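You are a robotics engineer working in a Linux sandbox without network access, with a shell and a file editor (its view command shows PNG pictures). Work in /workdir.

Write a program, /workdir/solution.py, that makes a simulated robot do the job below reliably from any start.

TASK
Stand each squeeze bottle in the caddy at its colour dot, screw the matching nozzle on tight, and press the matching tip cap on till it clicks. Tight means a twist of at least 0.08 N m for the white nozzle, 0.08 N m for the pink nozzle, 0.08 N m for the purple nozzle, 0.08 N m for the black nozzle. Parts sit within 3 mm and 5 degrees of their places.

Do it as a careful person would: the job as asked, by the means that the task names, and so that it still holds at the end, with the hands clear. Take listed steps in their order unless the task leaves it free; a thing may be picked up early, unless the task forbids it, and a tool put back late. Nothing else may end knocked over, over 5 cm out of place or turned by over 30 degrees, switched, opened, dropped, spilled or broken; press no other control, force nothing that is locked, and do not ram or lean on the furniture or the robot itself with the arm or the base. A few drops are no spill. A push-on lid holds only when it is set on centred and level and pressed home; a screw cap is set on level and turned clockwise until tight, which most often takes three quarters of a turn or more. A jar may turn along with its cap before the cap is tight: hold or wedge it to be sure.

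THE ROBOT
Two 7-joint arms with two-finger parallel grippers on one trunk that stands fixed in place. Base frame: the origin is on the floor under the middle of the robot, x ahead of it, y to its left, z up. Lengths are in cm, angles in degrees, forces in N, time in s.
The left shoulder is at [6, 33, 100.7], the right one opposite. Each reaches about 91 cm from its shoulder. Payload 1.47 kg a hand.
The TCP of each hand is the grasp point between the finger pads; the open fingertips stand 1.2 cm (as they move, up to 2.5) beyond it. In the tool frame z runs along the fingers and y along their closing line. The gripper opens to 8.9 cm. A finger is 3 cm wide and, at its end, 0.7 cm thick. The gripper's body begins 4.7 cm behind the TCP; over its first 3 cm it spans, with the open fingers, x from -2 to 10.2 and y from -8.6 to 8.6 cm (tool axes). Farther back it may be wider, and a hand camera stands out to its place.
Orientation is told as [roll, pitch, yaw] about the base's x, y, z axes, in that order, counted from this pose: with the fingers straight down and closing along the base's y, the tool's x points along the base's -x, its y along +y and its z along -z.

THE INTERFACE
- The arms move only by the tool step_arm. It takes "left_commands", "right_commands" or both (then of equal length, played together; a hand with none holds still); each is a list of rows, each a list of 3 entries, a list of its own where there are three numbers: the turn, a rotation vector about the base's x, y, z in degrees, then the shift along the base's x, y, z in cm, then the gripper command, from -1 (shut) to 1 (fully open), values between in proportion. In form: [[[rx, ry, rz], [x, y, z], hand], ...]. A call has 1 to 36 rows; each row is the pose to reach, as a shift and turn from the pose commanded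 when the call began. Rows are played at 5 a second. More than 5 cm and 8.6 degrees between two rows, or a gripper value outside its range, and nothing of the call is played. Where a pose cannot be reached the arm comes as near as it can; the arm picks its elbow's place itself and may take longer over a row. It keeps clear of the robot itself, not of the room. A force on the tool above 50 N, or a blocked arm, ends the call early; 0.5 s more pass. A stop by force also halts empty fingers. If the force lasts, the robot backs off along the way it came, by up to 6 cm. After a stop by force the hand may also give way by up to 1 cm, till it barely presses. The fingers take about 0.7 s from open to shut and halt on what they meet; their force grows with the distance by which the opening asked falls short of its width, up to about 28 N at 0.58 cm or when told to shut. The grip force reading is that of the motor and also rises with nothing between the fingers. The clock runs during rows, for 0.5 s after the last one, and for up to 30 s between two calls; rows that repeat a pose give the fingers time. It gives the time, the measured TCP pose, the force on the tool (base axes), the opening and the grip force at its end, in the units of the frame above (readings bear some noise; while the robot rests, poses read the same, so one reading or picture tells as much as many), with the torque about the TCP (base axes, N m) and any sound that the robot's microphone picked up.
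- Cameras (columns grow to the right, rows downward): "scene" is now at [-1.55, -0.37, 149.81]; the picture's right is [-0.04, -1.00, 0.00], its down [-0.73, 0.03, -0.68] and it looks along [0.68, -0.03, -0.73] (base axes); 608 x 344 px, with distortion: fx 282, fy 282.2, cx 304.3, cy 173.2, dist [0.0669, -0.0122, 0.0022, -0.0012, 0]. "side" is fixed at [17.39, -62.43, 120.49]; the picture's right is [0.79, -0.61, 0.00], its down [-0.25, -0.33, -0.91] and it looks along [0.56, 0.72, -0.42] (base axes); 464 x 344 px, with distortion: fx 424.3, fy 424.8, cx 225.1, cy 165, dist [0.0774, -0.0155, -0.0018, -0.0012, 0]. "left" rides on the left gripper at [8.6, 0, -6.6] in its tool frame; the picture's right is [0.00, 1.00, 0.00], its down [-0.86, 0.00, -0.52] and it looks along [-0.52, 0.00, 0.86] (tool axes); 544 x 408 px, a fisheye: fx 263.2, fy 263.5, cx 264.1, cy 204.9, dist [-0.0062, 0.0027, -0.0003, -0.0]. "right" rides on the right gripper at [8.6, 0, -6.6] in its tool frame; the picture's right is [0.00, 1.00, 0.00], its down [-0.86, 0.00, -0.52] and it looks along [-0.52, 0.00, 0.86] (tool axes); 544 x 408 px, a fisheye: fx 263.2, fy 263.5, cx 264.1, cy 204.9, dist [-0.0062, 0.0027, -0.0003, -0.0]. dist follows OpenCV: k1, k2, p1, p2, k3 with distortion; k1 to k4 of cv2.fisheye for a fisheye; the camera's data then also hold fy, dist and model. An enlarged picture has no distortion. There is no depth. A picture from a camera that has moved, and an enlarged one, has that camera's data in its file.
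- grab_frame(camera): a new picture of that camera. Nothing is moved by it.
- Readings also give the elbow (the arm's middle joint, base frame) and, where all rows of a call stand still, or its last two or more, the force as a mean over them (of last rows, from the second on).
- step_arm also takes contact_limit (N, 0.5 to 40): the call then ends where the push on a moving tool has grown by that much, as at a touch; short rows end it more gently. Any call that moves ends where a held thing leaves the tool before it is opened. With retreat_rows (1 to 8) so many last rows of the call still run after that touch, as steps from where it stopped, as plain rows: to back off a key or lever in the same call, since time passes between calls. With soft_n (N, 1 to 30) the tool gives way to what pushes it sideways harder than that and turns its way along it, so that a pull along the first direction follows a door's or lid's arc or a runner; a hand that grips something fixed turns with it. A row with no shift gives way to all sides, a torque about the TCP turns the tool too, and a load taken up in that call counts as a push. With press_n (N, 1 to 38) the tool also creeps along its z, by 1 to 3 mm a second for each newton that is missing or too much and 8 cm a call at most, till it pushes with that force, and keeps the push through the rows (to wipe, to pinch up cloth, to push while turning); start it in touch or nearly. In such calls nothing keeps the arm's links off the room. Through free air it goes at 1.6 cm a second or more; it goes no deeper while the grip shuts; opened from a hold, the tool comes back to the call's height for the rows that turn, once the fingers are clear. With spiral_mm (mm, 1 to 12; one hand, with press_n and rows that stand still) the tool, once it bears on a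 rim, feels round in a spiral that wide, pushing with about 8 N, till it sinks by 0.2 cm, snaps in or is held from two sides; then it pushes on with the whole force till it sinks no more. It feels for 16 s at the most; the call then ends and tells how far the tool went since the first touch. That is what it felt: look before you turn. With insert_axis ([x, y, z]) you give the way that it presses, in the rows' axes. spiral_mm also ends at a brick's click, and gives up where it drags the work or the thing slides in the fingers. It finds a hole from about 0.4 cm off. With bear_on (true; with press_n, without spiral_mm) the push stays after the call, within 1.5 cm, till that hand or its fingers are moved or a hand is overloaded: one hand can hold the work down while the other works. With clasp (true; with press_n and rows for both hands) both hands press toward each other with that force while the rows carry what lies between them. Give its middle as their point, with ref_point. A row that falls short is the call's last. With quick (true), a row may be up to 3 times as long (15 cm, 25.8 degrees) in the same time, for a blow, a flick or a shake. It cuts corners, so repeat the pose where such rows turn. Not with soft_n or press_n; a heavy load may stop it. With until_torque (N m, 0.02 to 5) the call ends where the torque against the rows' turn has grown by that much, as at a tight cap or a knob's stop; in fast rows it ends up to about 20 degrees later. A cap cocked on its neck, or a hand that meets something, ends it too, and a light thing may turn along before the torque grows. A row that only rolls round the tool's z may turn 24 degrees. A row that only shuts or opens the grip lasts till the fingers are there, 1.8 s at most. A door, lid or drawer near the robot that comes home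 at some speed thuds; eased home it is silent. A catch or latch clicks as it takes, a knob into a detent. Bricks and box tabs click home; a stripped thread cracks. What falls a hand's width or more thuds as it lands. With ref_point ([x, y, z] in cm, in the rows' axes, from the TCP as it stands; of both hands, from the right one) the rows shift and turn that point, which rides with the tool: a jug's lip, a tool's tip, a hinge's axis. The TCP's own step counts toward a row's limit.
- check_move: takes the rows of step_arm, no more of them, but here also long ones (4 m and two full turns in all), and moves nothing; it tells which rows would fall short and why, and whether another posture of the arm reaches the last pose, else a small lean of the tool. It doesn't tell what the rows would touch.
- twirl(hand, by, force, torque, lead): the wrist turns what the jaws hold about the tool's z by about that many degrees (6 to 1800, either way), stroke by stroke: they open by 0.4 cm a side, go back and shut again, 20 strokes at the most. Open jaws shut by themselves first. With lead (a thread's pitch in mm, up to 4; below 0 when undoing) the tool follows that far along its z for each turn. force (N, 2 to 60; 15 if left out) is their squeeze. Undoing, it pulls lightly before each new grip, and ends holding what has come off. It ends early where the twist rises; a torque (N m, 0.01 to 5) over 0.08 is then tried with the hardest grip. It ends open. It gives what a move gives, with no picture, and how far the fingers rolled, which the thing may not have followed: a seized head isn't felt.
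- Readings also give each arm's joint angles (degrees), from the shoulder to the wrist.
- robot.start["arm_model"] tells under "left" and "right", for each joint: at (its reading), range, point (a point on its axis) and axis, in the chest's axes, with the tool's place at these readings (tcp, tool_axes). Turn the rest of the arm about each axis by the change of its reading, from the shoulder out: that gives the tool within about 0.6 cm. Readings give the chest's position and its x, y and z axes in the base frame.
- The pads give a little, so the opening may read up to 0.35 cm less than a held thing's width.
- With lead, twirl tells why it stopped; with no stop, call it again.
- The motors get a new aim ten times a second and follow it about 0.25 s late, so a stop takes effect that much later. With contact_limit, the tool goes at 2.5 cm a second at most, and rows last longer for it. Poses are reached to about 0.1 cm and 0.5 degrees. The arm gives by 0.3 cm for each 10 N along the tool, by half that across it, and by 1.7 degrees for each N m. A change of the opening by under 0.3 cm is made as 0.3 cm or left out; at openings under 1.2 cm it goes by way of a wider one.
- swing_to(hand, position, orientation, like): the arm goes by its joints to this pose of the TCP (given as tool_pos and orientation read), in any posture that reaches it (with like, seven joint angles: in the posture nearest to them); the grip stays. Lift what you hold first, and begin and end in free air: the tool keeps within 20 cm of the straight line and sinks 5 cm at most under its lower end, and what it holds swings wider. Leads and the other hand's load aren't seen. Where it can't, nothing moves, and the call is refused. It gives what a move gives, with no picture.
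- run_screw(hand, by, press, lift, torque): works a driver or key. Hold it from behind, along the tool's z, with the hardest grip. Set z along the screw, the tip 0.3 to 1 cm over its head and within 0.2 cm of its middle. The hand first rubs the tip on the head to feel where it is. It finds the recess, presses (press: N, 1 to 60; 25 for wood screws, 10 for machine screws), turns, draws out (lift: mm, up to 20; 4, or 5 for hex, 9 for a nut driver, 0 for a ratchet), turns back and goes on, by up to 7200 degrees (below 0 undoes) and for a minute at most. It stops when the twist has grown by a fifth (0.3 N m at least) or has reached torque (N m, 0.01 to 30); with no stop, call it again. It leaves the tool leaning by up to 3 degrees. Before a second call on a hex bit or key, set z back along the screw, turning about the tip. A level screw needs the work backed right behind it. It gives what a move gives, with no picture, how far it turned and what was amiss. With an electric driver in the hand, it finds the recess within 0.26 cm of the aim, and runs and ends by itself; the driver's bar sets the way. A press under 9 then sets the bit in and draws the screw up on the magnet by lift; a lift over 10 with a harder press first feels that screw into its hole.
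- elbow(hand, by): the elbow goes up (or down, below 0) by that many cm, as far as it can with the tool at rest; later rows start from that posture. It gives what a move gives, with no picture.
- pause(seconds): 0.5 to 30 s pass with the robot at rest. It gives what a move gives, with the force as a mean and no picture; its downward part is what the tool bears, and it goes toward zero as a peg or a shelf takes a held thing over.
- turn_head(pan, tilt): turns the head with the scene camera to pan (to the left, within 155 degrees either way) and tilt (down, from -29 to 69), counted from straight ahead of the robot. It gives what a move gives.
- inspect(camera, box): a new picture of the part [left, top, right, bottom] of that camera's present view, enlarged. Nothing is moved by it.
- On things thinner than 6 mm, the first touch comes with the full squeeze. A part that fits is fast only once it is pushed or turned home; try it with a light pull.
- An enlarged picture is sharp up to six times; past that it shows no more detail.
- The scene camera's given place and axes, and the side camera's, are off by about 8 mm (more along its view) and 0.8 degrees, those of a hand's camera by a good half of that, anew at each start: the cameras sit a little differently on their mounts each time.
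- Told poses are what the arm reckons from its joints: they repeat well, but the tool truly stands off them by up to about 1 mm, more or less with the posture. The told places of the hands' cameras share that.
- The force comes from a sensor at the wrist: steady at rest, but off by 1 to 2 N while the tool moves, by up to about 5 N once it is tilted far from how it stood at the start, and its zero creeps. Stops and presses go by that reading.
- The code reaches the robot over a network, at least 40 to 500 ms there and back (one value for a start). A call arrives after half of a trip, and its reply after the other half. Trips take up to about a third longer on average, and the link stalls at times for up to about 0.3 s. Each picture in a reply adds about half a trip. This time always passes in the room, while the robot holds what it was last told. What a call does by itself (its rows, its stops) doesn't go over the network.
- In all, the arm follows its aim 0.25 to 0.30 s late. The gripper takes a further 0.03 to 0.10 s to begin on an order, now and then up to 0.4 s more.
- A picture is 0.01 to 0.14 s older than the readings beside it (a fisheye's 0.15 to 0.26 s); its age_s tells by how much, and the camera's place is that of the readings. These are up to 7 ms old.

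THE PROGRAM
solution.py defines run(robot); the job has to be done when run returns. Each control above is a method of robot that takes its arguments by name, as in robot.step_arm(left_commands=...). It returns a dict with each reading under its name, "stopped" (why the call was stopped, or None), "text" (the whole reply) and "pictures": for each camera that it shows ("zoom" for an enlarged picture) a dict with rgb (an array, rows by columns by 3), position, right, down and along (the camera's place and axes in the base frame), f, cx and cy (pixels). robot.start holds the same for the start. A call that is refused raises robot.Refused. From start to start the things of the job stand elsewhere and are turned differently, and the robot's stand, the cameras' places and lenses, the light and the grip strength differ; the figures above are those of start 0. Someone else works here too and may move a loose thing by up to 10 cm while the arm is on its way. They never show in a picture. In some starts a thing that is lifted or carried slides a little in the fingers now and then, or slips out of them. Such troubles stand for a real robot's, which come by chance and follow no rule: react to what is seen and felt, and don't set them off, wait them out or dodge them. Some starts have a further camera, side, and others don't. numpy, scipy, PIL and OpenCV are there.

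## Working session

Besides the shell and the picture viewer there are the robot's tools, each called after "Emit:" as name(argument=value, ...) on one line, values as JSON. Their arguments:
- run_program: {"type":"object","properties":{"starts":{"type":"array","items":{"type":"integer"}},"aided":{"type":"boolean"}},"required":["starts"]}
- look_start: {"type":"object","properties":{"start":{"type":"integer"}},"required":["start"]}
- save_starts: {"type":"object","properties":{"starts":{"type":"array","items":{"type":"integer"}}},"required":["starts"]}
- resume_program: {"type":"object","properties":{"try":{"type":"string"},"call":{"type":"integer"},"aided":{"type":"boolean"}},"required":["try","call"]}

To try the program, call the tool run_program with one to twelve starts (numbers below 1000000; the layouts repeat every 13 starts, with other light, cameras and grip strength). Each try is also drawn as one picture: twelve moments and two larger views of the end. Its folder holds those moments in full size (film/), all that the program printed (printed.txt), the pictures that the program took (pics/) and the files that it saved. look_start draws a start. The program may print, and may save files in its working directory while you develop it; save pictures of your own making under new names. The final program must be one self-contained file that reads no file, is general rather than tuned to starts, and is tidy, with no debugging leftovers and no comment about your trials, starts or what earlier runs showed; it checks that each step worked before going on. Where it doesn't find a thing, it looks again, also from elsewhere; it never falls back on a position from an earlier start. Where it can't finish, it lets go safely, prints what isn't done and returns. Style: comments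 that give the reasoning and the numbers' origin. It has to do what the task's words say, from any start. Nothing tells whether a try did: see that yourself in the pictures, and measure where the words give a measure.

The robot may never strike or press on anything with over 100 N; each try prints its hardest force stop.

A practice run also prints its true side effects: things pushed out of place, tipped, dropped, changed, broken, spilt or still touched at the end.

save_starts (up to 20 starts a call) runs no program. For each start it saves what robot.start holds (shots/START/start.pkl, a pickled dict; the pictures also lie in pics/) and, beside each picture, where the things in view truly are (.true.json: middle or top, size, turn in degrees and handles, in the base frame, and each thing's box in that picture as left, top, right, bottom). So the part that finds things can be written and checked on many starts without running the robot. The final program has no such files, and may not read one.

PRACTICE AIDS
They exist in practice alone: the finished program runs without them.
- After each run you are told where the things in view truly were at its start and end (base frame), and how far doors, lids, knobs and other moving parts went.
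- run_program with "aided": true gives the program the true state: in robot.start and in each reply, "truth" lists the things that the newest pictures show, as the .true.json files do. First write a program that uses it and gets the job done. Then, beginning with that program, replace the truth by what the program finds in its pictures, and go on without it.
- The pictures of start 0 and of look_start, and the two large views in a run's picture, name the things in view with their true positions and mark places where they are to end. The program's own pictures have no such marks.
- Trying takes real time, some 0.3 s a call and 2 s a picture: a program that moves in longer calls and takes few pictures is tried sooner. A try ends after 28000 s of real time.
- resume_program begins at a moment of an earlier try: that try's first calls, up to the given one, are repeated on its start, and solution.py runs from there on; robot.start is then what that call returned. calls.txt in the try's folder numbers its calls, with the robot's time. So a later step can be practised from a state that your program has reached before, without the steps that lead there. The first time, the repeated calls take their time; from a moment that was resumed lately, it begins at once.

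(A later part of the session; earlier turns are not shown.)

```bash
cd /workdir && cat src/a_geom.py src/b_arm.py src/c_fit.py
```

```text
import itertools
import math
import warnings

import cv2
import numpy as np
from scipy import ndimage, sparse, spatial, stats
from scipy.spatial.transform import Rotation

UP = np.array([0.0, 0.0, 1.0])
DOWN = np.diag([-1.0, 1.0, -1.0])       # the tool's axes at orientation [0, 0, 0]


class Trouble(Exception):
    """A step did not work; the caller looks again and decides what comes next."""


# ---------------------------------------------------------------- poses (cm, degrees)

def unit(v):
    return v / np.linalg.norm(v, axis=-1, keepdims=True)


def rot(v):
    return Rotation.from_rotvec(np.radians(np.asarray(v, float))).as_matrix()


def rotvec(R):
    return np.degrees(Rotation.from_matrix(R).as_rotvec())


def pose(R, p):
    T = np.eye(4)
    T[:3, :3], T[:3, 3] = R, p
    return T


def apply(T, points):
    return np.asarray(points, float) @ T[:3, :3].T + T[:3, 3]


def shifted(T, d):
    return pose(T[:3, :3], T[:3, 3] + d)


def turned(T, v, about):
    R = rot(v)
    return pose(R @ T[:3, :3], R @ (T[:3, 3] - about) + about)


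def between(A, B, s):
    v = rotvec(B[:3, :3] @ A[:3, :3].T)
    return pose(rot(v * s) @ A[:3, :3], A[:3, 3] + (B[:3, 3] - A[:3, 3]) * s)


def heading(az):
    return np.array([math.cos(math.radians(az)), math.sin(math.radians(az)), 0.0])


def azimuth(v):
    return math.degrees(math.atan2(v[1], v[0]))


def wrap(angle, period=360.0):
    return (angle + period / 2) % period - period / 2


def tool_axes(az, lean):
    """Fingers closing level, the camera toward azimuth az, the fingers leaning that way from straight down."""
    return rot([0, 0, az]) @ rot([0, -lean, 0]) @ np.diag([1.0, -1.0, -1.0])


def spin(axis, degrees):
    """Rotation matrices about the y (1) or z (2) axis for an array of angles."""
    a = np.radians(degrees)
    i, j = (2, 0) if axis == 1 else (0, 1)
    R = np.zeros(np.shape(a) + (3, 3))
    R[..., axis, axis] = 1
    R[..., i, i] = R[..., j, j] = np.cos(a)
    R[..., j, i], R[..., i, j] = np.sin(a), -np.sin(a)
    return R


# ---------------------------------------------------------------- the arm's geometry

FULL_OPEN = 8.9


def tip_reach(width):
    """How far the fingertips stand beyond the TCP: they swing on 5.5 cm links, 1.2 cm when open, 2.5 at most."""
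    return math.sqrt(5.5 ** 2 - (width / 2 - 0.87) ** 2) - 2.98


def hand_balls(width):
    """The hand as balls (x, y, z, radius) in the tool frame, measured in pictures of it."""
    tip, half = tip_reach(width), width / 2
    balls = [(9.2, 0, -7.5, 2.5), (6.5, 0, -8.6, 1.0), (4.3, 0, -9.5, 1.0),         # camera on its stalk
             (-4.8, 0, -9.2, 2.1), (-4.8, 0, -11.2, 2.1),                           # box on the other side
             (0, 0, -15, 4.6), (0, 0, -6.5, 2.3)]
    for s in (-1, 1):
        balls += [(x, s * (half + 0.35), tip - z, 0.36) for x in (-1.2, 0, 1.2) for z in (0.36, 1.5, 2.8)]
        balls += [(0, s * (half + 0.7), tip - z, 0.75) for z in (1.7, 3.0)]
        balls += [(0, s * (half + 0.9), tip - 4.3, 1.3), (0, s * (half + 1.8), tip - 5.5, 1.3),
                  (0, s * (half + 3.1), tip - 6.8, 1.4), (0, s * 3, -6.5, 2.3), (0, s * 1.5, -10.5, 3.9),
                  (0, s * 4, -14.5, 1.8), (1.2, s * 4, -5.5, 1.1), (-1.2, s * 4, -5.5, 1.1)]
    return np.array(balls, float)


class Kinematics:
    """A seven-joint arm whose joints turn about z, y, z, y, z, y, z when it stands stretched upward."""

    def __init__(self, start, hand):
        model = start["arm_model"][hand]
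        chest = pose(np.array(start["chest axes"]).T, start["chest position"])
        R, t, points, axes = np.eye(3), np.zeros(3), [], []
        for point, axis, angle in zip(model["point"], model["axis"], model["at"]):      # back to all joints at zero
            points.append(R @ point + t)
            axes.append(R @ unit(np.array(axis)))
            R = rot(-angle * axes[-1]) @ R
            t = points[-1] - R @ point
        self.sign = np.sign(np.sum(axes, axis=1))
        self.shoulder = apply(chest, points[0])
        self.upper = (points[3] - points[0]) * [1, 0, 1]
        self.fore = (points[5] - points[3]) * [1, 0, 1]
        self.wrist = (R @ model["tcp"] + t - points[5]) * [1, 0, 1]
        self.tool = np.round(R @ np.array(model["tool_axes"]).T)
        self.low, self.high = np.array(model["range"]).T
        # Folded further than this, the hand and its camera come near the arm's own links.
        self.high[3], self.low[5], self.high[5] = 150, -55, 135
        # The elbow is kept above the arm, where it is clear of the table and the trunk.
        self.low[:3], self.high[[0, 2]] = (-125, -75, -125), 125

    def links(self, q):
        """For postures q (n by 7): each link's turn, and the places of the elbow, the wrist and the TCP."""
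        q = np.atleast_2d(q) * self.sign
        R = list(itertools.accumulate((spin(2 - i % 2, q[:, i]) for i in range(7)), np.matmul))
        elbow = self.shoulder + R[2] @ self.upper
        wrist = elbow + R[3] @ self.fore
        return R, elbow, wrist, wrist + R[5] @ self.wrist

    def tool_pose(self, q):
        R, _, _, tcp = self.links(q)
        return pose(R[6][0] @ self.tool, tcp[0])

    def balls(self, q):
        """Centres (n by m by 3) and radii of balls that cover the arm from its elbow to its wrist; and the tool's
        axes and place."""
        R, elbow, wrist, tcp = self.links(q)
        parts = [(R[3], elbow, [(0, 6.5, 0, 6), (0, -5, 0, 6), (-4, 6.5, 4, 5.7), (-7.7, 6, 8, 6), (-6, 0, 6, 6), (-7.7, 3, 14, 6),
                                (-7.7, 0, 20, 5.5)]),
                 (R[4], wrist, [(0, 4, 0, 4.5), (0, -4, 0, 4.5), (0, 2, -7, 5), (0, -2, -7, 5)]),
                 (R[5], wrist, [(-7.6, 0, -0.5, 4.8), (-7.6, 0, 5, 4.4)])]
        centres = [np.einsum("nij,mj->nmi", turn, np.array(b)[:, :3]) + at[:, None] for turn, at, b in parts]
        return np.concatenate(centres, axis=1), np.array([b[3] for part in parts for b in part[2]]), R[6] @ self.tool, tcp

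    def slack(self, q):
        """Degrees to the nearest joint limit."""
        return np.minimum(q - self.low, self.high - q).min(axis=-1)

    def postures(self, T):
        """All postures for the tool pose T, sampled over the last joint."""
        q7 = np.arange(-168.0, 169.0, 3.0)
        R6 = T[:3, :3] @ self.tool.T @ spin(2, -q7)
        w = T[:3, 3] - R6 @ self.wrist - self.shoulder
        a, b = np.linalg.norm(self.upper), np.linalg.norm(self.fore)
        straight = math.atan2(self.upper[0], self.upper[2]) - math.atan2(self.fore[0], self.fore[2])
        with np.errstate(invalid="ignore", divide="ignore"):
            q4 = np.degrees(straight + np.arccos((np.sum(w * w, 1) - a * a - b * b) / (2 * a * b)))
            # The forearm keeps a fixed angle to the shoulder-wrist line, and stands square to joint 6.
            w3, f3 = unit(self.upper + spin(1, q4) @ self.fore), spin(1, q4) @ UP
            cos = np.sum(w3 * f3, 1, keepdims=True)
            n3, w, y6 = unit(f3 - cos * w3), unit(w), R6[:, :, 1]
            along = np.sum(y6 * w, 1, keepdims=True)
            e1 = unit(y6 - along * w)
            c = -cos * along / np.sqrt((1 - cos ** 2) * (1 - along ** 2))
            found = []
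            for side in (-1, 1):
                n = c * e1 + side * np.sqrt(1 - c * c) * np.cross(w, e1)
                R3 = np.stack([w, n, np.cross(w, n)], 2) @ np.stack([w3, n3, np.cross(w3, n3)], 1)
                M = np.swapaxes(R3 @ spin(1, q4), 1, 2) @ R6
                q5, q6 = np.arctan2(-M[:, 0, 1], M[:, 1, 1]), np.arctan2(-M[:, 2, 0], M[:, 2, 2])
                for s in (-1, 1):
                    q123 = [np.arctan2(s * R3[:, 1, 2], s * R3[:, 0, 2]), s * np.arccos(R3[:, 2, 2]),
                            np.arctan2(s * R3[:, 2, 1], -s * R3[:, 2, 0])]
                    found.append(np.column_stack([*np.degrees(q123), q4, *np.degrees([q5, q6]), q7]) * self.sign)
            q = np.vstack(found)
            return q[(self.slack(q) > 6) & (q[:, 3] > math.degrees(straight) + 12)]

    def follow(self, q, T):
        """The posture after a straight move from q to T with the least joint motion, as the arm's own control does."""
        for _ in range(60):
            R, elbow, wrist, tcp = (x if isinstance(x, list) else x[0] for x in self.links(q))
            error = np.r_[T[:3, 3] - tcp, 20 * np.radians(rotvec(T[:3, :3] @ (R[6][0] @ self.tool).T))]
            if np.abs(error).max() < 0.03:
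                return q if self.slack(q) > 2 else None
            axes = np.array([R[i][0][:, 2 - i % 2] for i in range(7)]) * self.sign[:, None]
            at = np.array([self.shoulder] * 3 + [elbow, wrist, wrist, tcp])
            J = np.vstack([np.cross(axes, tcp - at).T, 20 * axes.T])
            dq = np.degrees(J.T @ np.linalg.solve(J @ J.T + 0.5 * np.eye(6), error))
            q = q + dq * min(1.0, 8 / np.abs(dq).max())
        return None


# ---------------------------------------------------------------- fitting shapes to pictures

class View:
    """An enlarged, hence undistorted, picture with its camera's pose (axes: right, down, along)."""

    def __init__(self, picture, camera):
        self.rgb = picture["rgb"].astype(np.float32)
        self.smooth = cv2.GaussianBlur(self.rgb, (0, 0), 0.9)
        self.f, self.centre = picture["f"], np.array([picture["cx"], picture["cy"]])
        self.camera = camera

    @property
    def eye(self):
        return self.camera[:3, 3]

    def project(self, points):
        p = (np.asarray(points) - self.eye) @ self.camera[:3, :3]
        return self.centre + self.f * p[..., :2] / np.maximum(p[..., 2:], 0.5)

    def locate(self, uv, z):
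        """The point at height z that is seen at this pixel."""
        ray = self.camera[:3, :3] @ np.r_[(uv - self.centre) / self.f, 1]
        return self.eye + ray * (z - self.eye[2]) / ray[2]

    def shows(self, uv, border=3):
        return np.all((uv > border) & (uv < np.array(self.rgb.shape[1::-1]) - 1 - border), axis=-1)

    def scale(self, point):
        """Pixels to the centimetre at that point."""
        return self.f / ((point - self.eye) @ self.camera[:3, 2])


def sample(image, uv):
    return cv2.remap(image, uv.astype(np.float32), None, cv2.INTER_LINEAR, borderMode=cv2.BORDER_REPLICATE)


class Piece:
    """A convex piece of a thing. A flat one stands for a rim or a mark, and hides nothing."""

    def __init__(self, points):
        self.points = np.array(points, float)
        flat = np.ptp(self.points, axis=0).min() < 1e-6
        self.planes = None if flat else np.unique(spatial.ConvexHull(self.points).equations.round(4), axis=0)

    def hides(self, eye, points):
        if self.planes is None:
            return np.zeros(len(points), bool)
        normals, offsets = self.planes[:, :3].T, self.planes[:, 3] + 0.012      # shrunk, so as not to hide its own rims
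        a, b = eye @ normals + offsets, points @ normals + offsets
        t = a / (a - b + 1e-12)
        return np.where(a > b, t, 0).max(1).clip(0) < np.where(a > b, 1, t).min(1).clip(max=1)


def lathe(*rings, at=(0, 0)):
    """A turned piece from its (radius, height) rings."""
    return Piece([np.r_[at, z] + r * heading(a) for r, z in rings for a in range(0, 360, 10)])


def cuboid(xs, ys, zs):
    return Piece(list(itertools.product(xs, ys, zs)))


def outline(view, T, shape, screens=()):
    """Points, in the shape's own frame, on the visible outlines of its pieces, and their outward normals in the
    picture. `screens` are (pose, shape) pairs that may stand in the way."""
    points, normals = [], []
    step = np.ptp(view.project(apply(T, np.vstack([p.points for p in shape]))), axis=0).max().clip(70, 500) / 70
    for piece in shape:
        uv = view.project(apply(T, piece.points))
        loop = cv2.convexHull(uv.astype(np.float32), returnPoints=False)[:, 0]
        sides = uv[np.roll(loop, -1)] - uv[loop]
        ends = np.r_[0, np.cumsum(np.linalg.norm(sides, axis=1))]
        s = np.arange(step / 2, ends[-1], step)
        i = np.searchsorted(ends, s) - 1
        share = ((s - ends[i]) / (ends[i + 1] - ends[i]))[:, None]
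        points.append((1 - share) * piece.points[loop[i]] + share * piece.points[np.roll(loop, -1)[i]])
        normals.append(unit(sides[i])[:, ::-1] * [1, -1])
    points, normals = np.vstack(points), np.vstack(normals)
    world = apply(T, points)
    seen = view.shows(view.project(world))
    for at, pieces in [(T, shape), *screens]:
        back = np.linalg.inv(at)
        eye, there = apply(back, view.eye), apply(back, world)
        for piece in pieces:
            seen[seen] = ~piece.hides(eye, there[seen])
    return points[seen], normals[seen]


def edges_across(view, uv, normals, reach):
    """Along each normal, at whole pixels from -reach to reach: how clear an edge lies there (0 to 1), and exactly where."""
    t = np.arange(-reach - 2, reach + 3)
    line = uv[:, None] + t[:, None] * normals[:, None]
    beside = normals[:, None, ::-1] * [1.5, -1.5]
    left, middle, right = (sample(view.smooth, line + k * beside) for k in (-1, 0, 1))
    mean = (left + middle + right) / 3
    across = np.linalg.norm(mean[:, 2:] - mean[:, :-2], axis=-1) / 2
    slant = np.linalg.norm(right - left, axis=-1)[:, 2:-2] / 3
    a, b, c = across[:, :-2], across[:, 1:-1], across[:, 2:]
    # Contrast counts against the brightness there, since edges on dark things are fainter.
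    strength = (b - slant).clip(0) / (1.2 + mean[:, 2:-2].mean(-1) / 50)
    clear = np.where((b > a) & (b >= c), strength ** 2 / (1 + strength ** 2), 0)
    return clear, t[2:-2] + (0.5 * (c - a) / (2 * b - a - c + 1e-6)).clip(-0.5, 0.5)


def fit(T, sights, shifts, turns=(), pivot=(0, 0, 0)):
    """Move a shape from pose T till its outline lies on edges. `sights` are (view, shape, screens). It may move by
    about each of the `shifts` (vectors, cm) and `turns` (rotation vectors, degrees, about the shape's point `pivot`)
    either way. Returns the pose, and how much of the outline lies on an edge (0 to 1)."""
    ways = np.array([np.r_[s, 0, 0, 0] for s in shifts] + [np.r_[0, 0, 0, r] for r in turns], float)
    n, pivot = len(ways), apply(T, pivot)
    trials = np.random.default_rng(0).uniform(-1, 1, (min(4000, 14 ** n), n))

    def moved(x):
        return shifted(turned(T, x @ ways[:, 3:], pivot), x @ ways[:, :3])

    def measure(x, spread):
        """How far each outline point moves along its normal with each freedom (pixels), and the edges near it."""
        now, parts = moved(x), []
        for view, shape, screens in sights:
            points, normals = outline(view, now, shape, screens)
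            if len(points):
                uv = view.project(apply(now, points))
                J = [np.sum((view.project(apply(moved(x + d), points)) - uv) * normals, 1) * 100 for d in np.eye(n) / 100]
                parts.append((view, uv, normals, np.array(J).T))
        if sum(len(p[1]) for p in parts) < 20:
            return None
        J = np.vstack([p[3] for p in parts])
        reach = int(min(150, spread * np.abs(J).sum(1).max())) + 5
        clear, where = zip(*(edges_across(*p[:3], reach) for p in parts))
        return J, reach, np.vstack(clear), np.vstack(where)

    x = np.zeros(n)
    # First a vote among many poses in a shrinking range, which stray edges cannot lead off ...
    for spread in (1.0, 0.5, 0.25, 0.1):
        found = measure(x, spread)
        if found is None:
            return T, 0.0
        J, reach, clear, _ = found
        slack = max(1.2, spread * np.linalg.norm(J, axis=1).mean() * len(trials) ** (-1 / n))
        t = np.arange(-int(2 * slack) - 1, int(2 * slack) + 2)
        near = np.max([np.roll(clear, k, 1) * math.exp(-0.5 * (k / slack) ** 2) for k in t], axis=0)
        steps = np.vstack([np.zeros(n), trials * spread])
        cells = np.rint(steps @ J.T + reach).astype(int).clip(0, 2 * reach)
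        votes = near[np.arange(len(J)), cells].mean(1) - 0.03 * np.sum((x + steps) ** 2, 1)
        x = x + steps[votes.argmax()]
    # ... then least squares on the nearest edges.
    for slack in (2.5, 1.8, 1.3, 1.3):
        found = measure(x, 0)
        if found is None:
            return T, 0.0
        J, _, clear, where = found
        weights = clear * np.exp(-0.5 * (where / slack) ** 2)
        weight, miss = weights.max(1), where[np.arange(len(J)), weights.argmax(1)]
        x = x + np.linalg.solve((J.T * weight) @ J + 20 * np.eye(n), J.T @ (weight * miss) - 20 * x)
    return moved(x), weight.mean()
```

```bash
cd /workdir && cat src/d_things.py src/e_scene.py
```

```text
# ---------------------------------------------------------------- the things (sizes measured in close-ups)

TABLE = 74.0            # height of the table top, found by touch
COLOURS = ("white", "pink", "purple", "black")
FLAT = np.eye(3)[:2]


def rounded(half, height, r):
    corner = r * np.array([heading(a) * math.cos(e) + UP * math.sin(e) for a in (0, 30, 60, 90) for e in (0, .5, 1, 1.57)])
    corner += [half - r, half - r, height / 2 - r]
    return Piece(np.vstack([corner * s for s in itertools.product((-1, 1), repeat=3)]) + UP * height / 2)


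class Kind:
    """A kind of part. Its frame has the origin in the middle of its base and z along its axis. `tilts` are the
    ways it can rest: upright (0), on its side (90), on its skirt's edge and its tip (120), or upside down (180)."""

    def __init__(self, name, level, radius, length, tilts, shape):
        self.name, self.level, self.radius, self.length, self.tilts, self.shape = name, level, radius, length, tilts, shape
        self.middle = UP * length / 2
        self.points = np.vstack([piece.points for piece in shape])

    def resting(self, xy, az, tilt):
        """Its pose on the table with its middle over xy."""
        R = rot(UP * az) @ rot([0, tilt, 0])
        return pose(R, np.r_[xy[:2], TABLE - ((self.points - self.middle) @ R[2]).min()] - R @ self.middle)


BOTTLE = Kind("bottle", 0, 1.85, 7.6, (0, 90),
              [rounded(1.85, 6.0, 0.39), lathe((1.25, 5.5), (1.25, 6.1)), lathe((0.81, 5.5), (0.81, 7.6)), lathe((0.69, 7.6))])
NOZZLE = Kind("nozzle", 1, 1.28, 3.5, (0, 90, 120),
              [lathe((1.29, 0), (1.29, 1.43), (1.19, 1.61)), lathe((0.56, 1), (0.56, 2.4)), lathe((0.3, 2), (0.3, 3.1), (0.18, 3.5))])
CAP = Kind("tip cap", 2, 0.65, 1.65, (0, 90, 180),
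           [lathe((0.625, 0.05), (0.625, 1.47), (0.5, 1.65)), lathe((0.69, 0), (0.57, 0.6))])

# The caddy's frame lies on the table under its middle, with y across it, from the dots toward the pockets.
CADDY_TOP = 3.08
POCKETS = [np.array([x, 0.755, 0.8]) for x in (-9, -3, 3, 9)]         # middles of the pockets' floors
DOTS = [np.array([x, -2.5, CADDY_TOP]) for x in (-9, -3, 3, 9)]
CADDY_MARKS = [cuboid(p[0] + np.array([-1.95, 1.95]), p[1] + np.array([-1.95, 1.95]), [CADDY_TOP]) for p in POCKETS]
CADDY_MARKS += [lathe((0.845, CADDY_TOP), at=d[:2]) for d in DOTS]
CADDY_BODY = [cuboid((-12.5, 12.5), (-3.75, 3.75), (0, CADDY_TOP))]


def finger_shape(width):
    """Both fingers in the tool frame: each a blade with a pad inside and a rib outside."""
    def plate(half, ys, end, r):
        rim = [(half - r + r * math.cos(a), end - r + r * math.sin(a)) for a in np.linspace(0, 1.57, 5)] + [(half, tip - 4.5)]
        return Piece([(side * x, y, z) for x, z in rim for y in ys for side in (-1, 1)])

    tip, shape = tip_reach(width), []
    for s in (-1, 1):
        y = s * (width / 2 + np.array([0, 0.21, 0.3, 0.71, 1.41]))
        shape += [plate(1.465, y[[0, 2]], tip - 0.137, 0.28), plate(1.57, y[[1, 3]], tip, 0.36),
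                  cuboid((-0.75, 0.75), y[[2, 4]], (tip - 4.5, tip - 1.12))]
    return shape


def knuckles(width):
    """What hides the view behind the fingers: their links and the palm."""
    tip, half = tip_reach(width), width / 2
    return [cuboid((-2, 2), (s * (half - 0.05), s * 9), (-9, tip - 3.05)) for s in (-1, 1)] + [cuboid((-2.2, 2.2), (-6, 6), (-12, -4.4))]


def lies(T):
    return abs(T[2, 2]) < 0.7


# ---------------------------------------------------------------- telling things by colour and outline

def tints(rgb, wood):
    """Masks of the colours, judged against the table's wood so that the light's cast and strength drop out.
    In log ratios to green, wood stays within 0.04 of zero; white reads (red -0.11, blue 0.18), black the same but
    three times darker, pink (0.85, 0.7), purple (0.2, 0.8) and the caddy (0.15, -0.17)."""
    r, light, b = np.moveaxis(np.log((rgb + 8) / (wood + 8)), -1, 0)
    red, blue = r - light, b - light
    grey = (blue - red > 0.16) & (blue < 0.42) & (np.abs(red + 0.09) < 0.16) & (blue > 0.06)
    return {"white": grey & (light > -0.6),
            "black": (grey & (light < -0.6)) | ((light < -1.15) & (np.hypot(red, blue) < 0.4)),
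            "pink": (red > 0.36) & (blue > 0.33) & (red > 0.62 * blue),
            "purple": (blue > 0.44) & (red > -0.1) & (red < 0.62 * blue),
            "caddy": (red - blue > 0.17) & (blue < -0.05) & (red > 0.04) & (red < 0.4),
            "wood": (np.hypot(red, blue) < 0.11) & (light > -0.9)}


def silhouette(view, T, shape):
    mask = np.zeros(view.rgb.shape[:2], np.uint8)
    for piece in shape:
        uv = view.project(apply(T, piece.points))
        cv2.fillConvexPoly(mask, cv2.convexHull(np.rint(uv * 8).astype(np.int32)), 1, shift=3)
    return mask


def grown(mask, pixels):
    return cv2.dilate(mask, np.ones((2 * int(pixels) + 1,) * 2, np.uint8)) > 0


def surround(view, inside, kind, spot):
    """Weights for a silhouette: 1 inside it, and -1 in a band round it."""
    return 2.0 * inside - grown(inside, max(2, 0.3 * kind.radius * view.scale(spot)))


def match(view, mask, T, kind):
    """How well a part at T explains a colour's mask: the share of it that is covered, less what spills round it."""
    inside = silhouette(view, T, kind.shape)
    return surround(view, inside, kind, T[:3, 3])[mask].sum() / max(1, np.count_nonzero(inside))


def recognise(view, mask, kind, spot, screens=()):
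    """The resting pose near `spot` in which a part of this kind best explains the picture, with a score up to 1."""
    seen = cv2.GaussianBlur(mask.astype(np.float32), (0, 0), 0.12 * view.scale(spot))
    reach = int(0.45 * kind.length * view.scale(spot))

    def slide(az, tilt):
        """Move this guess's silhouette over the mask to where it fits best."""
        T = kind.resting(spot, az, tilt)
        middle, weights = apply(T, kind.middle), surround(view, silhouette(view, T, kind.shape), kind, spot).astype(np.float32)
        x, y, w, h = cv2.boundingRect(np.uint8(weights != 0))
        if not w * h:
            return -math.inf, az, spot
        window = np.pad(seen, reach)[y:y + h + 2 * reach, x:x + w + 2 * reach]
        _, cover, _, at = cv2.minMaxLoc(cv2.matchTemplate(window, weights[y:y + h, x:x + w], cv2.TM_CCORR))
        return cover - 0.3 * np.count_nonzero(weights > 0), az, view.locate(view.project(middle) + at - reach, middle[2])

    results = [(0.0, None)]
    for tilt in kind.tilts:
        turns = range(0, 360, 20) if tilt % 180 else range(0, 90, 18) if kind is BOTTLE else [0]
        guesses = sorted((slide(az, tilt) for az in turns), key=lambda guess: -guess[0])[:3]
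        if kind is CAP and tilt == 90:          # its two ends look nearly alike
            guesses = [(cover, az + flip, xy) for cover, az, xy in guesses[:2] for flip in (0, 180)]
        for _, az, xy in guesses:
            T, edges = fit(kind.resting(xy, az, tilt), [(view, kind.shape, screens)], FLAT * 0.3 * kind.radius,
                           [UP * 18] if len(turns) > 1 else [], kind.middle)
            if view.shows(view.project(apply(T, kind.points))).all():
                results.append((0.6 * edges + 0.4 * match(view, mask, T, kind), T))
    return max(results, key=lambda result: result[0])


# ---------------------------------------------------------------- the table as last seen

CELL = 0.125            # cm to a cell of the maps seen from above
MAP = np.array([40.0, -50.0])
MAP_CELLS = (440, 840)
MAP_X, MAP_Y = np.indices(MAP_CELLS) * CELL + MAP[:, None, None]


def block(T, half_x, half_y, top, rounding=0.0):
    """An upright obstacle: x, y, turn, half sizes, the radius of its corners, and the height of its top."""
    return [T[0, 3], T[1, 3], azimuth(T[:3, 0] + T[:3, 2]), half_x, half_y, rounding, top]


def region(x0, x1, y0, y1, top):
    return [(x0 + x1) / 2, (y0 + y1) / 2, 0, (x1 - x0) / 2, (y1 - y0) / 2, 0, top]


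def part_blocks(kind, T):
    top, middle = apply(T, kind.points)[:, 2].max(), shifted(T, T[:3, :3] @ kind.middle)
    if lies(T):
        return [block(middle, kind.length / 2, kind.radius, top)]
    if kind is BOTTLE:
        return [block(T, 1.85, 1.85, top - 1.5, 0.39), block(T, 0.9, 0.9, top, 0.9)]
    if kind is NOZZLE:
        return [block(T, 1.3, 1.3, top - 1.9, 1.3), block(T, 0.56, 0.56, top, 0.56)]
    return [block(T, 0.69, 0.69, top, 0.69)]


def clearance(centres, radii, blocks):
    """The smallest gap between each set of balls (the last but one axis of `centres`) and the blocks."""
    x, y, turn, half_x, half_y, rounding, top = np.asarray(blocks, np.float32).T
    centres = np.asarray(centres, np.float32)[..., None, :]
    dx, dy, dz = centres[..., 0] - x, centres[..., 1] - y, centres[..., 2] - top
    cos, sin = np.cos(np.radians(turn)), np.sin(np.radians(turn))
    a, b = np.abs(dx * cos + dy * sin) - half_x + rounding, np.abs(dy * cos - dx * sin) - half_y + rounding
    flat = np.hypot(a.clip(0), b.clip(0)) + np.maximum(a, b).clip(max=0) - rounding
    gap = np.hypot(flat.clip(0), dz.clip(0)) + np.maximum(flat, dz).clip(max=0)
    return (gap.min(-1) - radii).min(-1)


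def covered(view, things):
    """Where these (pose, shape) pairs are in the picture, with a little to spare."""
    return grown(sum((silhouette(view, *thing) for thing in things), np.zeros(view.rgb.shape[:2], np.uint8)), 2)


def from_above(view, image, z):
    """The image as a map of the plane at height z: rows go along x, columns along y."""
    uv = view.project(np.dstack([MAP_X, MAP_Y, np.full(MAP_CELLS, z)]))
    return sample(image.astype(np.float32), uv) * view.shows(uv, 0)


def beyond(T):
    """A map of how far each place lies along the y axis of T."""
    return (MAP_X - T[0, 3]) * T[0, 1] + (MAP_Y - T[1, 3]) * T[1, 1]


def blobs(mask):
    """Each patch of a map as a rectangle: its pose on the table, half sizes and area."""
    for contour in cv2.findContours(mask.astype(np.uint8), cv2.RETR_EXTERNAL, cv2.CHAIN_APPROX_SIMPLE)[0]:
        xy, size, turn = cv2.minAreaRect((contour[:, 0, ::-1] * CELL + MAP).astype(np.float32))
        yield pose(rot(UP * turn), [*xy, TABLE]), np.array(size) / 2 + CELL / 2, cv2.contourArea(contour) * CELL ** 2


class Scene:
    def __init__(self):
        self.front = self.left = self.caddy = None      # the table's edges (x, y) and the caddy's pose
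        self.leaflet = None                             # a pose on the line where it stands, with y pointing into it
        self.pocket = {}                                # colour: the number of the pocket behind its dot
        self.built = {colour: [] for colour in COLOURS}     # colour: the (kind, pose) of what is in place
        self.loose = {}                                 # (kind, colour): the pose of a part recognised on the table
        self.other = np.zeros(MAP_CELLS, bool)          # a map of all else that is on the table ...
        self.litter = []                                # ... and blocks for it
        self.view = self.masks = self.foreign = self.in_view = None

    def blocks(self, without=None, taking=None):
        """All obstacles but the parts of colour `without` that stand in the caddy, or the loose part `taking`."""
        robot = [region(-25, 22, -45, 45, 75), region(-10, 8, -9, 9, 165)]          # its trunk and its head's post
        if self.leaflet is None:
            return robot + [region(44, 130, -150, 150, TABLE + 9), region(44, 130, 24, 150, 91.5),
                            region(60, 130, 30, 150, 106), region(80, 130, -150, 150, 125)]
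        # The counter stands 2 cm from the table, 17 cm higher, with handles in front and taller things further back.
        # The leaflet leans backward.
        front, left = self.front, self.left
        fixed = [region(front, 130, -150, left, TABLE), region(front - 2, 130, left + 1.8, 150, 91.5),
                 region(front - 5, 130, left + 7, 150, 88), region(front + 14, 130, left + 9, 150, 106),
                 block(self.caddy, 12.5, 3.75, TABLE + 3.2)]
        fixed += [block(shifted(self.leaflet, self.leaflet[:3, 1] * (20 + back)), 28, 20, top) for back, top in ((-0.8, 84), (0.8, 125))]
        parts = [(key[0], T) for key, T in self.loose.items() if key != taking]
        parts += [part for colour, stack in self.built.items() if colour != without for part in stack]
        return robot + fixed + self.litter + [b for part in parts for b in part_blocks(*part)]

    def standing(self):
        """What is in the caddy, as things that may hide others."""
        return [(T, kind.shape) for parts in self.built.values() for kind, T in parts]

    def seat(self, colour):
        return self.caddy @ pose(np.eye(3), POCKETS[self.pocket[colour]])

    def find_caddy(self, view, masks):
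        patch = cv2.morphologyEx(from_above(view, masks["caddy"], TABLE + CADDY_TOP), cv2.MORPH_CLOSE, np.ones((9, 9)))
        starts = [] if self.caddy is None else [self.caddy]
        for T, half, _ in blobs(patch > 0.5):
            if 10.5 < half.max() < 15 and 2.8 < half.min() < 6:
                T = T if half[0] > half[1] else T @ pose(rot(UP * 90), np.zeros(3))
                starts.append(T if T[0, 1] > 0 else T @ pose(rot(UP * 180), np.zeros(3)))
        for T in starts:
            T, score = fit(T, [(view, CADDY_MARKS, self.standing())], FLAT * 1.3, [UP * 4])
            if score > 0.5:
                break
        else:
            raise Trouble("the caddy is not in sight")
        if not self.pocket:
            discs = [silhouette(view, T, [lathe((0.6, d[2]), at=d[:2])]) > 0 for d in DOTS]
            share = np.array([[masks[colour][disc].mean() for disc in discs] for colour in COLOURS])
            order = max(itertools.permutations(range(4)), key=lambda o: share[range(4), o].sum())
            if np.sort(share[range(4), order])[1] < 0.4:
                raise Trouble("the caddy's dots cannot be told apart")
            self.pocket = dict(zip(COLOURS, order))
        if self.caddy is not None and np.abs(T - self.caddy).max() > 0.5:           # moved, with all that is in it
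            carry = T @ np.linalg.inv(self.caddy)
            self.built = {colour: [(kind, carry @ at) for kind, at in parts] for colour, parts in self.built.items()}
        return T

    def find_leaflet(self, view, masks):
        """Its foot is where the white begins behind the caddy. If that is not seen, take it to be right behind."""
        white = (from_above(view, masks["white"], TABLE) > 0.5) & (beyond(self.caddy) > 3.75) & (np.abs(MAP_Y - self.caddy[1, 3]) < 13)
        columns = np.flatnonzero(white.any(0))
        if len(columns) * CELL < 15:
            return shifted(self.caddy, self.caddy[:3, 1] * 5)
        y, x = MAP_Y[0, columns], MAP_X[white.argmax(0)[columns], 0]
        slope = stats.theilslopes(x, y)[0]
        return pose(rot(UP * azimuth([-slope, -1])), [np.percentile(x - slope * (y - y.mean()), 20), y.mean(), TABLE])

    def update(self, view, wood, blind):
        """Read a picture of the whole table; `blind` marks where the hand is in the way."""
        masks = {name: mask & ~blind for name, mask in tints(view.smooth, wood).items()}
        top = from_above(view, masks["wood"], TABLE) > 0.5
        if self.caddy is None:
            top = cv2.morphologyEx(top.astype(np.uint8), cv2.MORPH_OPEN, np.ones((9, 9)))
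            rows, columns = np.flatnonzero(top.sum(1) * CELL > 15), np.flatnonzero(top.sum(0) * CELL > 10)
            if not len(rows) or not len(columns):
                raise Trouble("the table is not in sight")
            self.front, self.left = MAP + CELL * np.array([rows[0], columns[-1]])
        self.caddy = self.find_caddy(view, masks)
        if self.leaflet is None:
            self.leaflet = self.find_leaflet(view, masks)
        taken = covered(view, [(self.caddy, CADDY_MARKS), *self.standing()]) | blind
        self.view, self.masks = view, {colour: masks[colour] & ~taken for colour in COLOURS}
        self.foreign = (~masks["wood"] & ~taken & ~covered(view, [(self.caddy, CADDY_BODY)])) | np.any(list(self.masks.values()), axis=0)
        self.in_view = from_above(view, ~blind, TABLE) > 0.5
        self.loose = {(kind, colour): T for (kind, colour), T in self.loose.items()
                      if not view.shows(view.project(apply(T, kind.points))).all() or match(view, self.masks[colour], T, kind) > 0.3}
        self.map_litter()

    def unexplained(self, mask, z):
        """A map of this mask of the last picture, without the parts that have been recognised."""
        parts = covered(self.view, [(T, kind.shape) for (kind, _), T in self.loose.items()])
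        return from_above(self.view, mask & ~parts, z)

    def map_litter(self):
        """Blocks for what has not been recognised; out of view, things are taken to be as they were."""
        other = np.where(self.in_view, self.unexplained(self.foreign, TABLE) > 0.5, self.other) & self.table_map(0.5)
        self.other = cv2.morphologyEx(other.astype(np.uint8), cv2.MORPH_OPEN, np.ones((5, 5))) > 0
        # Heights go by size: tip caps, nozzles, and the cups, rack and tray, or a bottle while one is missing.
        # Stains are too small, or pass for caps.
        tall = 4.7 if all(self.built[colour] or (BOTTLE, colour) in self.loose for colour in COLOURS) else BOTTLE.length
        self.litter = [block(T, *(half + 0.25), TABLE + (1.7 if area < 3.2 else 3.6 if area < 11 else tall), min(half.min() * 0.6, 1))
                       for T, half, area in blobs(self.other) if area > 0.7]

    def table_map(self, border):
        """Where the table is, in front of the leaflet."""
        return (MAP_X > self.front + border) & (MAP_Y < self.left - border) & (beyond(self.leaflet) < -1)

    def search(self, kind, colour, examine):
        """Examine the patches of this colour that stand out most at the part's size, and note the best pose if it is
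        good enough: such parts score 0.7 to 0.9, and other things under 0.6."""
        z = TABLE + kind.length * (0.6 if kind is BOTTLE else 0.4)
        patch = self.unexplained(self.masks[colour], z) * self.table_map(0)
        size = kind.radius * 0.8 / CELL
        peaks = cv2.GaussianBlur(patch, (0, 0), size) - cv2.GaussianBlur(patch, (0, 0), 2 * size)
        patches, _ = ndimage.label(self.other)
        clutter = self.other & (np.bincount(patches.ravel())[patches] * CELL ** 2 > 50)
        peaks *= np.where(grown(clutter.astype(np.uint8), 1 / CELL), 0.5, 1)        # the rack and the gloves are white too
        found = (0.62, None)
        for _ in range(7):
            _, height, _, at = cv2.minMaxLoc(peaks)
            if height < 0.06 or found[0] > 0.72:
                break
            found = max(found, examine(np.r_[MAP + CELL * np.array(at[::-1]), z]), key=lambda result: result[0])
            cv2.circle(peaks, at, int(2.2 * kind.radius / CELL), 0, -1)
        if found[1] is not None:
            self.loose[kind, colour] = found[1]
            self.map_litter()
```

```bash
cd /workdir && cat src/f_move.py
```

```text
# ---------------------------------------------------------------- planning motions

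class Room:
    """How near an arm comes to things, with its jaws at some opening and perhaps a part (kind, pose in the tool
    frame) in them."""

    def __init__(self, kin, blocks, opening, held=None, other=None):
        self.kin, self.blocks, self.other = kin, np.array(blocks), other
        self.hand = hand_balls(opening)
        if held is not None:
            kind, at = held
            r = kind.radius * 1.1
            axis = apply(at, np.linspace(r * 0.7, kind.length - r * 0.4, 4)[:, None] * UP)
            self.hand = np.vstack([self.hand, np.column_stack([axis, np.full(4, r)])])

    def gap(self, centres, radii):
        gap = clearance(centres, radii, self.blocks)
        if self.other is not None:
            apart = np.linalg.norm(centres[..., None, :] - self.other[0], axis=-1) - self.other[1]
            gap = np.minimum(gap, (apart.min(-1) - radii).min(-1) - 2)
        return gap

    def hand_gap(self, T):
        return self.gap(apply(T, self.hand[:, :3]), self.hand[:, 3])

    def arm_gap(self, q):
        return self.gap(*self.kin.balls(q)[:2]) - 1.8       # the links' sizes and the counter's place are known only roughly

    def whole_gap(self, q):
        _, _, R, tcp = self.kin.balls(q)
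        hand = np.einsum("nij,mj->nmi", R, self.hand[:, :3]) + tcp[:, None]
        return np.minimum(self.arm_gap(q), self.gap(hand, self.hand[:, 3]))

    def strain(self, q):
        """A posture's cost: near a joint's limit, near things, with the elbow nearly straight or swung far out."""
        q = np.atleast_2d(q)
        return (1.5 * (20 - self.kin.slack(q)).clip(0) + 8 * (4 - self.arm_gap(q)).clip(0) + (50 - q[:, 3]).clip(0)
                + 0.1 * np.abs(q[:, 2]))

    def through(self, q, poses):
        """The highest strain on straight moves from posture q through these poses; infinite if they cannot be made."""
        passed = [q]
        for T in poses:
            passed.append(self.kin.follow(passed[-1], T))
            if passed[-1] is None:
                return math.inf
        passed = np.array(passed)
        return self.strain(passed).max() if self.arm_gap(passed).min() > 0 else math.inf

    def stances(self, poses):
        """(cost, posture) pairs at the first pose from which straight moves lead through the others."""
        if min(self.hand_gap(T) for T in poses) < 0 or not len(self.kin.postures(poses[-1])):
            return []
        q, found = self.kin.postures(poses[0]), []
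        q = q[self.arm_gap(q) > 0] if len(q) else q
        q = q[np.argsort(self.strain(q))] if len(q) else q
        for _ in range(12):
            if len(q):
                found.append((self.through(q[0], poses[1:]), q[0]))
                q = q[np.abs(q - q[0]).max(1) > 18]
        return sorted((f for f in found if f[0] < math.inf), key=lambda f: f[0])

    def along(self, start, poses, stances):
        """Postures from `start` to one of the stances that keep the tool on these poses: the shortest way through
        all postures of all the poses, so that the elbow and the wrist may change sides on the way."""
        layers = [start[None]]
        ends = np.minimum(self.whole_gap(np.array([start, stances[0][1]])) - 0.1, 0.7)
        for T in poses:
            margin = min([0.7] + [e for e, P in zip(ends, (poses[0], poses[-1])) if math.dist(T[:3, 3], P[:3, 3]) < 5])
            for nearer in range(0, 13, 2):          # some turns of the tool are in reach only nearer to the robot
                q = self.kin.postures(shifted(T, [-nearer, 0, 0]))
                if len(q) > 3:
                    break
            if not len(q) or self.hand_gap(shifted(T, [-nearer, 0, 0])) < margin:
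                return None
            layers.append(q[self.arm_gap(q) > min(margin, 0.3)])
        layers.append(np.array([q for _, q in stances]))
        nodes, layer = np.vstack(layers), np.repeat(range(len(layers)), [len(q) for q in layers])
        a, b = spatial.cKDTree(nodes).query_pairs(24, p=np.inf, output_type="ndarray").T
        keep = np.abs(layer[a] - layer[b]) < 2
        a, b, toll = a[keep], b[keep], 1 + self.strain(nodes) / 25
        lengths = (np.linalg.norm(nodes[a] - nodes[b], axis=1) + 0.01) * (toll[a] + toll[b]) / 2
        graph = sparse.csr_matrix((lengths, (a, b)), shape=(len(nodes),) * 2)
        far, previous = sparse.csgraph.dijkstra(graph, directed=False, indices=0, return_predecessors=True)
        total = far[-len(stances):] + 8 * np.array([cost for cost, _ in stances])
        if not np.isfinite(total.min()):
            return None
        way = [len(nodes) - len(stances) + total.argmin()]
        while way[-1]:
            way.append(previous[way[-1]])
        return nodes[way[::-1]]

    def hops(self, way, stray):
        """Cut a way into swings that are clear, and short enough for the tool to stray little from a straight line."""
        gaps, hops, i = self.whole_gap(way), [], 0
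        while i < len(way) - 1:
            for j in range(len(way) - 1, i, -1):
                if np.abs(way[j] - way[i]).max() < 45:
                    q = np.linspace(way[i], way[j], 12)
                    tcp = self.kin.links(q)[3]
                    off = tcp - np.linspace(tcp[0], tcp[-1], 12)
                    straight = np.linalg.norm(off, axis=1).max() < stray and off[:, 2].min() > -2
                    if straight and self.whole_gap(q).min() > min(1.5 if j > i + 1 else 0.3, gaps[i] - 0.15, gaps[j] - 0.15):
                        break
            else:
                return None
            hops.append(way[j])
            i = j
        return hops

    def route(self, start, goal, stances, carrying):
        """Swings from posture `start` to a stance at the pose `goal`. A part is carried as low as can be, so that it
        does not fall far if it slips."""
        here = self.kin.tool_pose(start)
        x, y, z, w = Rotation.from_matrix(goal[:3, :3] @ here[:3, :3].T).as_quat()
        twist = wrap(2 * math.degrees(math.atan2(z, w)))
        level = turned(goal, -twist * UP, goal[:3, 3])
        size = max(math.dist(here[:3, 3], goal[:3, 3]) / 3, np.linalg.norm(rotvec(level[:3, :3] @ here[:3, :3].T)) / 10)
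        # The tool may swing round the upright either way, and while, before or after it tilts and travels.
        for (rise, back), timing, turn in itertools.product(((0, 0), (3, 0), (6, 0), (4, 6), (10, 3), (16, 6), (24, 6)), (0, 1, -1),
                                                            (twist, twist - math.copysign(360, twist))):
            shares = np.linspace(0, 1, int(max(size, abs(turn) / 12) * (1 + abs(timing))) + 2)
            poses = [between(here, level, np.clip((1 + abs(timing)) * s - (timing > 0), 0, 1)) for s in shares]
            poses = [turned(T, UP * turn * np.clip((1 + abs(timing)) * s - (timing < 0), 0, 1), T[:3, 3]) for T, s in zip(poses, shares)]
            lifts, aside = np.linspace(0, 1, rise // 3 + 1)[:-1], np.array([-back, 0, rise])
            poses = ([shifted(here, aside * s) for s in lifts] + [shifted(T, aside) for T in poses]
                     + [shifted(goal, aside * s) for s in lifts[::-1]])
            way = self.along(start, poses, stances)
            hops = None if way is None else self.hops(way, 2.5 if carrying else 7)
            if hops is not None:
                return hops
        # Failing that: rise and draw back, swing the joints straight over, and come down again.
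        for (rise, back), (_, q) in itertools.product(((0, 0), (6, 4), (12, 8), (20, 12), (28, 16)), stances):
            legs = [[start], [q]]
            for leg, s in itertools.product(legs, (0.25, 0.5, 0.75, 1)):
                further = self.kin.follow(leg[-1], shifted(self.kin.tool_pose(leg[0]), [-back * s, 0, rise * s]))
                leg += [further] if further is not None and rise else []
            way = np.array([*legs[0], *np.linspace(legs[0][-1], legs[1][-1], 30)[1:-1], *legs[1][::-1]])
            hops = self.hops(way, 7) if self.whole_gap(way)[3:-3].min() > 1.5 else None
            if hops is not None:
                return hops
        return None


# ---------------------------------------------------------------- grasps

HOVER = 6.0             # over a part, high enough for the open fingers to clear it and the camera to see it
ABOVE = 4.0             # over its place, where the held part clears the pocket, the neck or the tip by 1.5 cm or more
STROKE_OPENING = 3.5    # the jaws between two turns of a nozzle, nearly 0.5 cm clear of it on either side
STAND_BACK = 10.0       # from there, the camera sees that place beyond the fingertips

# Along a part's axis: the middle of what the pads grip, and how low the fingers may reach and still clear the caddy,
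# the bottle's shoulder or the nozzle's skirt when the part is in place.
GRIP_AT = {BOTTLE: (4.5, 3.5), NOZZLE: (0.72, -0.45), CAP: (0.75, -0.35)}
# How high each part's base ends over the base of the one under it (for a nozzle: when set on, before it is turned).
SEAT = {BOTTLE: 0.0, NOZZLE: 7.2, CAP: 2.38}


def pinch(kind, foot, az, lean):
    """The tool at an upright part, the fingers' lower corner at the height of `foot` and just past the axis."""
    R = tool_axes(az, lean)
    return pose(R, foot + heading(az) * min(0.3, 0.06 * lean - 1.5) - R @ [-1.5, 0, tip_reach(2 * kind.radius)])


def straddle(kind, T, opening, lean, roll, reverse):
    """The tool at a lying part, the fingertips just off the table; None if the pads would hold too little of it."""
    base, az = T[:3, 3], azimuth(T[:3, 2])
    axis, tip = heading(az), tip_reach(2 * kind.radius)
    R, down = rot(axis * roll) @ tool_axes(az + 180 * reverse, lean), rot(axis * roll) @ -UP
    corners = np.array([(x, y * (opening / 2 + 0.35), tip - 0.36) for x in (-1.21, 1.21) for y in (-1, 1)]) @ R.T
    floor = TABLE + 0.36 + (0.8 if kind is BOTTLE else 0.14)
    tcp = base + down * (floor - base[2] - corners[:, 2].min()) / down[2]
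    s = np.arange(-6, 6, 0.05)
    x, _, z = ((base + s[:, None] * axis - tcp) @ R).T
    padded = s[(np.abs(x) < 1.4) & (z < tip - 0.3) & (z > tip - 3.2)]
    if len(padded) * 0.05 < 1.5:
        return None
    middle, low = GRIP_AT[kind]
    return pose(R, tcp + axis * max(middle - padded.mean(), low + 0.36 - (corners @ axis).min()))


def grasps(kind, T):
    """Ways to take a part that rests at T, as (cost, tool pose, opening, direct). A direct one leaves the tool
    leaning, with its camera on top, when the part is upright; any other serves to move the part on the table."""
    found = []
    for extra, spare in ((0, 1.4), (12, 0.7)):
        opening = 2 * kind.radius + spare
        if tilt_of(T) != 90:
            square = kind is BOTTLE
            for az in azimuth(T[:3, 0]) + np.arange(0, 360, 90) if square else range(-105, 106, 15):
                for lean, low in itertools.product((0, 25, 38, 48, 58, 68), (3.5, 4.4) if square else (0.02,)):
                    cost = extra + 0.4 * abs(lean - 48) + 8 * (low > 4) + 0.05 * abs(wrap(az))
                    found.append((cost, pinch(kind, np.r_[T[:2, 3], TABLE + low], az, lean), opening, lean > 30 and not tilt_of(T)))
        else:
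            for lean, roll, reverse in itertools.product((-30, -20, -12, 0, 15, 30, 45), (0, -8, 8, -16, 16), (0, 1)):
                tool = straddle(kind, T, opening, lean, roll, reverse) if kind is not BOTTLE or not roll else None
                if tool is not None:
                    cost = extra + 2.5 * abs(roll) + (1.0 if kind is CAP else 0.15) * abs(lean)
                    found.append((cost, tool, opening, lean <= 0 and not reverse))
    return sorted(found, key=lambda g: g[0])


def pinched(kind, tool, T):
    """The pose in the tool frame of the part at T, once the pads have brought it to the middle and square to them."""
    at = np.linalg.inv(tool) @ T
    axis = unit(at[:3, 2] * [1, 0, 1])
    R = np.column_stack([np.cross([0, 1, 0], axis), [0, 1, 0], axis])
    return pose(R, apply(at, kind.middle) * [1, 0, 1] - R @ kind.middle)


def effort(q, stances):
    """The cost of the best stance, counting the joints' travel from posture q."""
    return min(cost + 0.06 * np.linalg.norm(stance - q) for cost, stance in stances)


def approach(tool):
    """The poses on the way to setting a part down: standing back to look, above the place, and at it."""
    back = shifted(tool, UP * 1.5 - tool[:3, 2] * STAND_BACK)
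    above = shifted(tool, UP * ABOVE)
    return [back, between(back, above, 0.5), above, tool]


class Planner:
    """Chooses the arm, the grasp and the postures for a part's way from the table to its place."""

    def __init__(self, scene, kins):
        self.scene, self.kins = scene, kins

    def goal(self, kind, colour):
        """The part's pose in its place."""
        under = self.scene.built[colour][-1][1] if kind.level else self.scene.seat(colour)
        return pose(self.scene.caddy[:3, :3], under[:3, 3] + UP * SEAT[kind])

    def placings(self, hand, kind, colour, grip):
        """For a part held at `grip` (its pose in the tool frame): pairs of its pose in its place and the stances for that."""
        goal, found = self.goal(kind, colour), []
        room = Room(self.kins[hand], self.scene.blocks(without=colour), 2 * kind.radius + 0.8)
        tool = goal @ np.linalg.inv(grip)
        square = azimuth(goal[:3, 1]) - azimuth(np.cross(UP, tool[:3, 1]))
        for az in (0, -90, 90) if kind is BOTTLE else range(-75, 76, 15):
            at = turned(goal, UP * (round(square / 90) * 90 + az if kind is BOTTLE else square + az), goal[:3, 3])
            stances = room.stances(approach(at @ np.linalg.inv(grip)))
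            if stances:
                found.append((at, [(cost + 0.15 * abs(az), q) for cost, q in stances]))
        return found

    def picking(self, hand, tool, opening, blocks):
        return Room(self.kins[hand], blocks, opening).stances([shifted(tool, UP * HOVER), shifted(tool, UP * 2), tool])

    def direct(self, kind, colour, T, blocks, at_work):
        """The cheapest (cost, hand, tool pose, opening, stances) for taking the part at T straight to its place."""
        best, placed = (math.inf,), {}
        for cost, tool, opening, direct in grasps(kind, T):
            for hand in self.kins if direct and cost < best[0] else ():
                stances = self.picking(hand, tool, opening, blocks)
                if stances:
                    grip = pinched(kind, tool, T)
                    key = hand, round(grip[2, 2], 2)
                    if key not in placed:
                        placed[key] = self.placings(hand, kind, colour, grip)
                    if placed[key]:
                        onward = [stance for _, ways in placed[key] for stance in ways]
                        stances = sorted(((own + effort(q, onward), q) for own, q in stances), key=lambda stance: stance[0])
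                        total = cost + stances[0][0] + 8 * (hand != at_work)
                        best = min(best, (total, hand, tool, opening, stances), key=lambda plan: plan[0])
        return best

    def clearings(self, kind, blocks):
        """Free places on the table for a part, best first: in the middle of both arms' reach, and with room around."""
        scene = self.scene
        x, y = np.meshgrid(np.arange(scene.front + 7, 68, 1.5), np.arange(-24, min(scene.left - 8, 24), 1.5))
        spots = np.column_stack([x.ravel(), y.ravel(), np.full(x.size, TABLE + 0.5)])
        around = [b for b in blocks if b[6] > TABLE + 0.5]
        free = clearance(spots[:, None], np.array([kind.length / 2]), around)
        cost = 0.25 * np.hypot(spots[:, 0] - 60, spots[:, 1] - scene.caddy[1, 3] / 3) - free.clip(max=5)
        chosen = []
        for i in np.argsort(cost):
            if free[i] > 1.5 and len(chosen) < 5 and all(math.dist(spots[i], other) > 5 for other in chosen):
                chosen.append(spots[i])
        return chosen

    def detour(self, kind, colour, T, blocks):
        """For a part with no direct way: (hand, tool pose, opening, stances, a pose on the table that has one)."""
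        picks = []
        for cost, tool, opening, _ in grasps(kind, T):
            for hand in self.kins if len(picks) < 30 else ():
                stances = self.picking(hand, tool, opening, blocks)
                picks += [(cost + stance[0], hand, tool, opening, stances) for stance in stances[:1]]
        picks.sort(key=lambda pick: pick[0])
        tilt = 90 if tilt_of(T) else 0
        turns = [0, 35, -35, 70, -70, 180] if tilt else [0, -25, 25, 45] if kind is BOTTLE else [0]
        for spot, az in itertools.product(self.clearings(kind, blocks) if picks else (), turns):
            rest = kind.resting(spot, az, tilt)
            if self.direct(kind, colour, rest, blocks, None)[0] < 100:
                for _, hand, tool, opening, stances in picks[:8]:
                    if self.settings(hand, kind, rest, pinched(kind, tool, T), blocks):
                        return hand, tool, opening, stances, rest
        return None

    def settings(self, hand, kind, rest, grip, blocks):
        """Tool poses, each with its stances, that put a held part down at `rest`, or as near over it as the fingers allow."""
        for lift in (0, 0.4, 1, 1.6):
            step = 180 if tilt_of(rest) else 90 if kind is BOTTLE else 30
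            tools = [shifted(rest @ pose(rot(UP * a), np.zeros(3)) @ np.linalg.inv(grip), UP * lift) for a in range(0, 360, step)]
            found = [(tool, stances) for tool in tools if (stances := self.picking(hand, tool, 2 * kind.radius + 0.8, blocks))]
            if found:
                return found
        return []

    def strokes(self, colour, foot, at_work):
        """The best (hand, lean, azimuth, sweep, stances) for turning a nozzle clockwise, stroke by stroke."""
        best, blocks = (math.inf,), self.scene.blocks(without=colour)
        options = [(0.8 * (70 - sweep) + 0.5 * abs(lean - 48) + 8 * (hand != at_work), hand, lean, az, sweep) for hand in self.kins
                   for lean in (36, 48, 60) for az in range(-45, 91, 15) for sweep in (70, 55, 40, 25)]
        for cost, hand, lean, az, sweep in sorted(options):
            if cost < best[0]:
                poses = [pinch(NOZZLE, foot, az - a, lean) for a in np.linspace(0, sweep, 6)]
                stances = Room(self.kins[hand], blocks, STROKE_OPENING).stances([shifted(poses[0], UP * HOVER), *poses])
                if stances and cost + stances[0][0] < best[0]:
                    best = (cost + stances[0][0], hand, lean, az, sweep, stances)
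        return best[1:]
```

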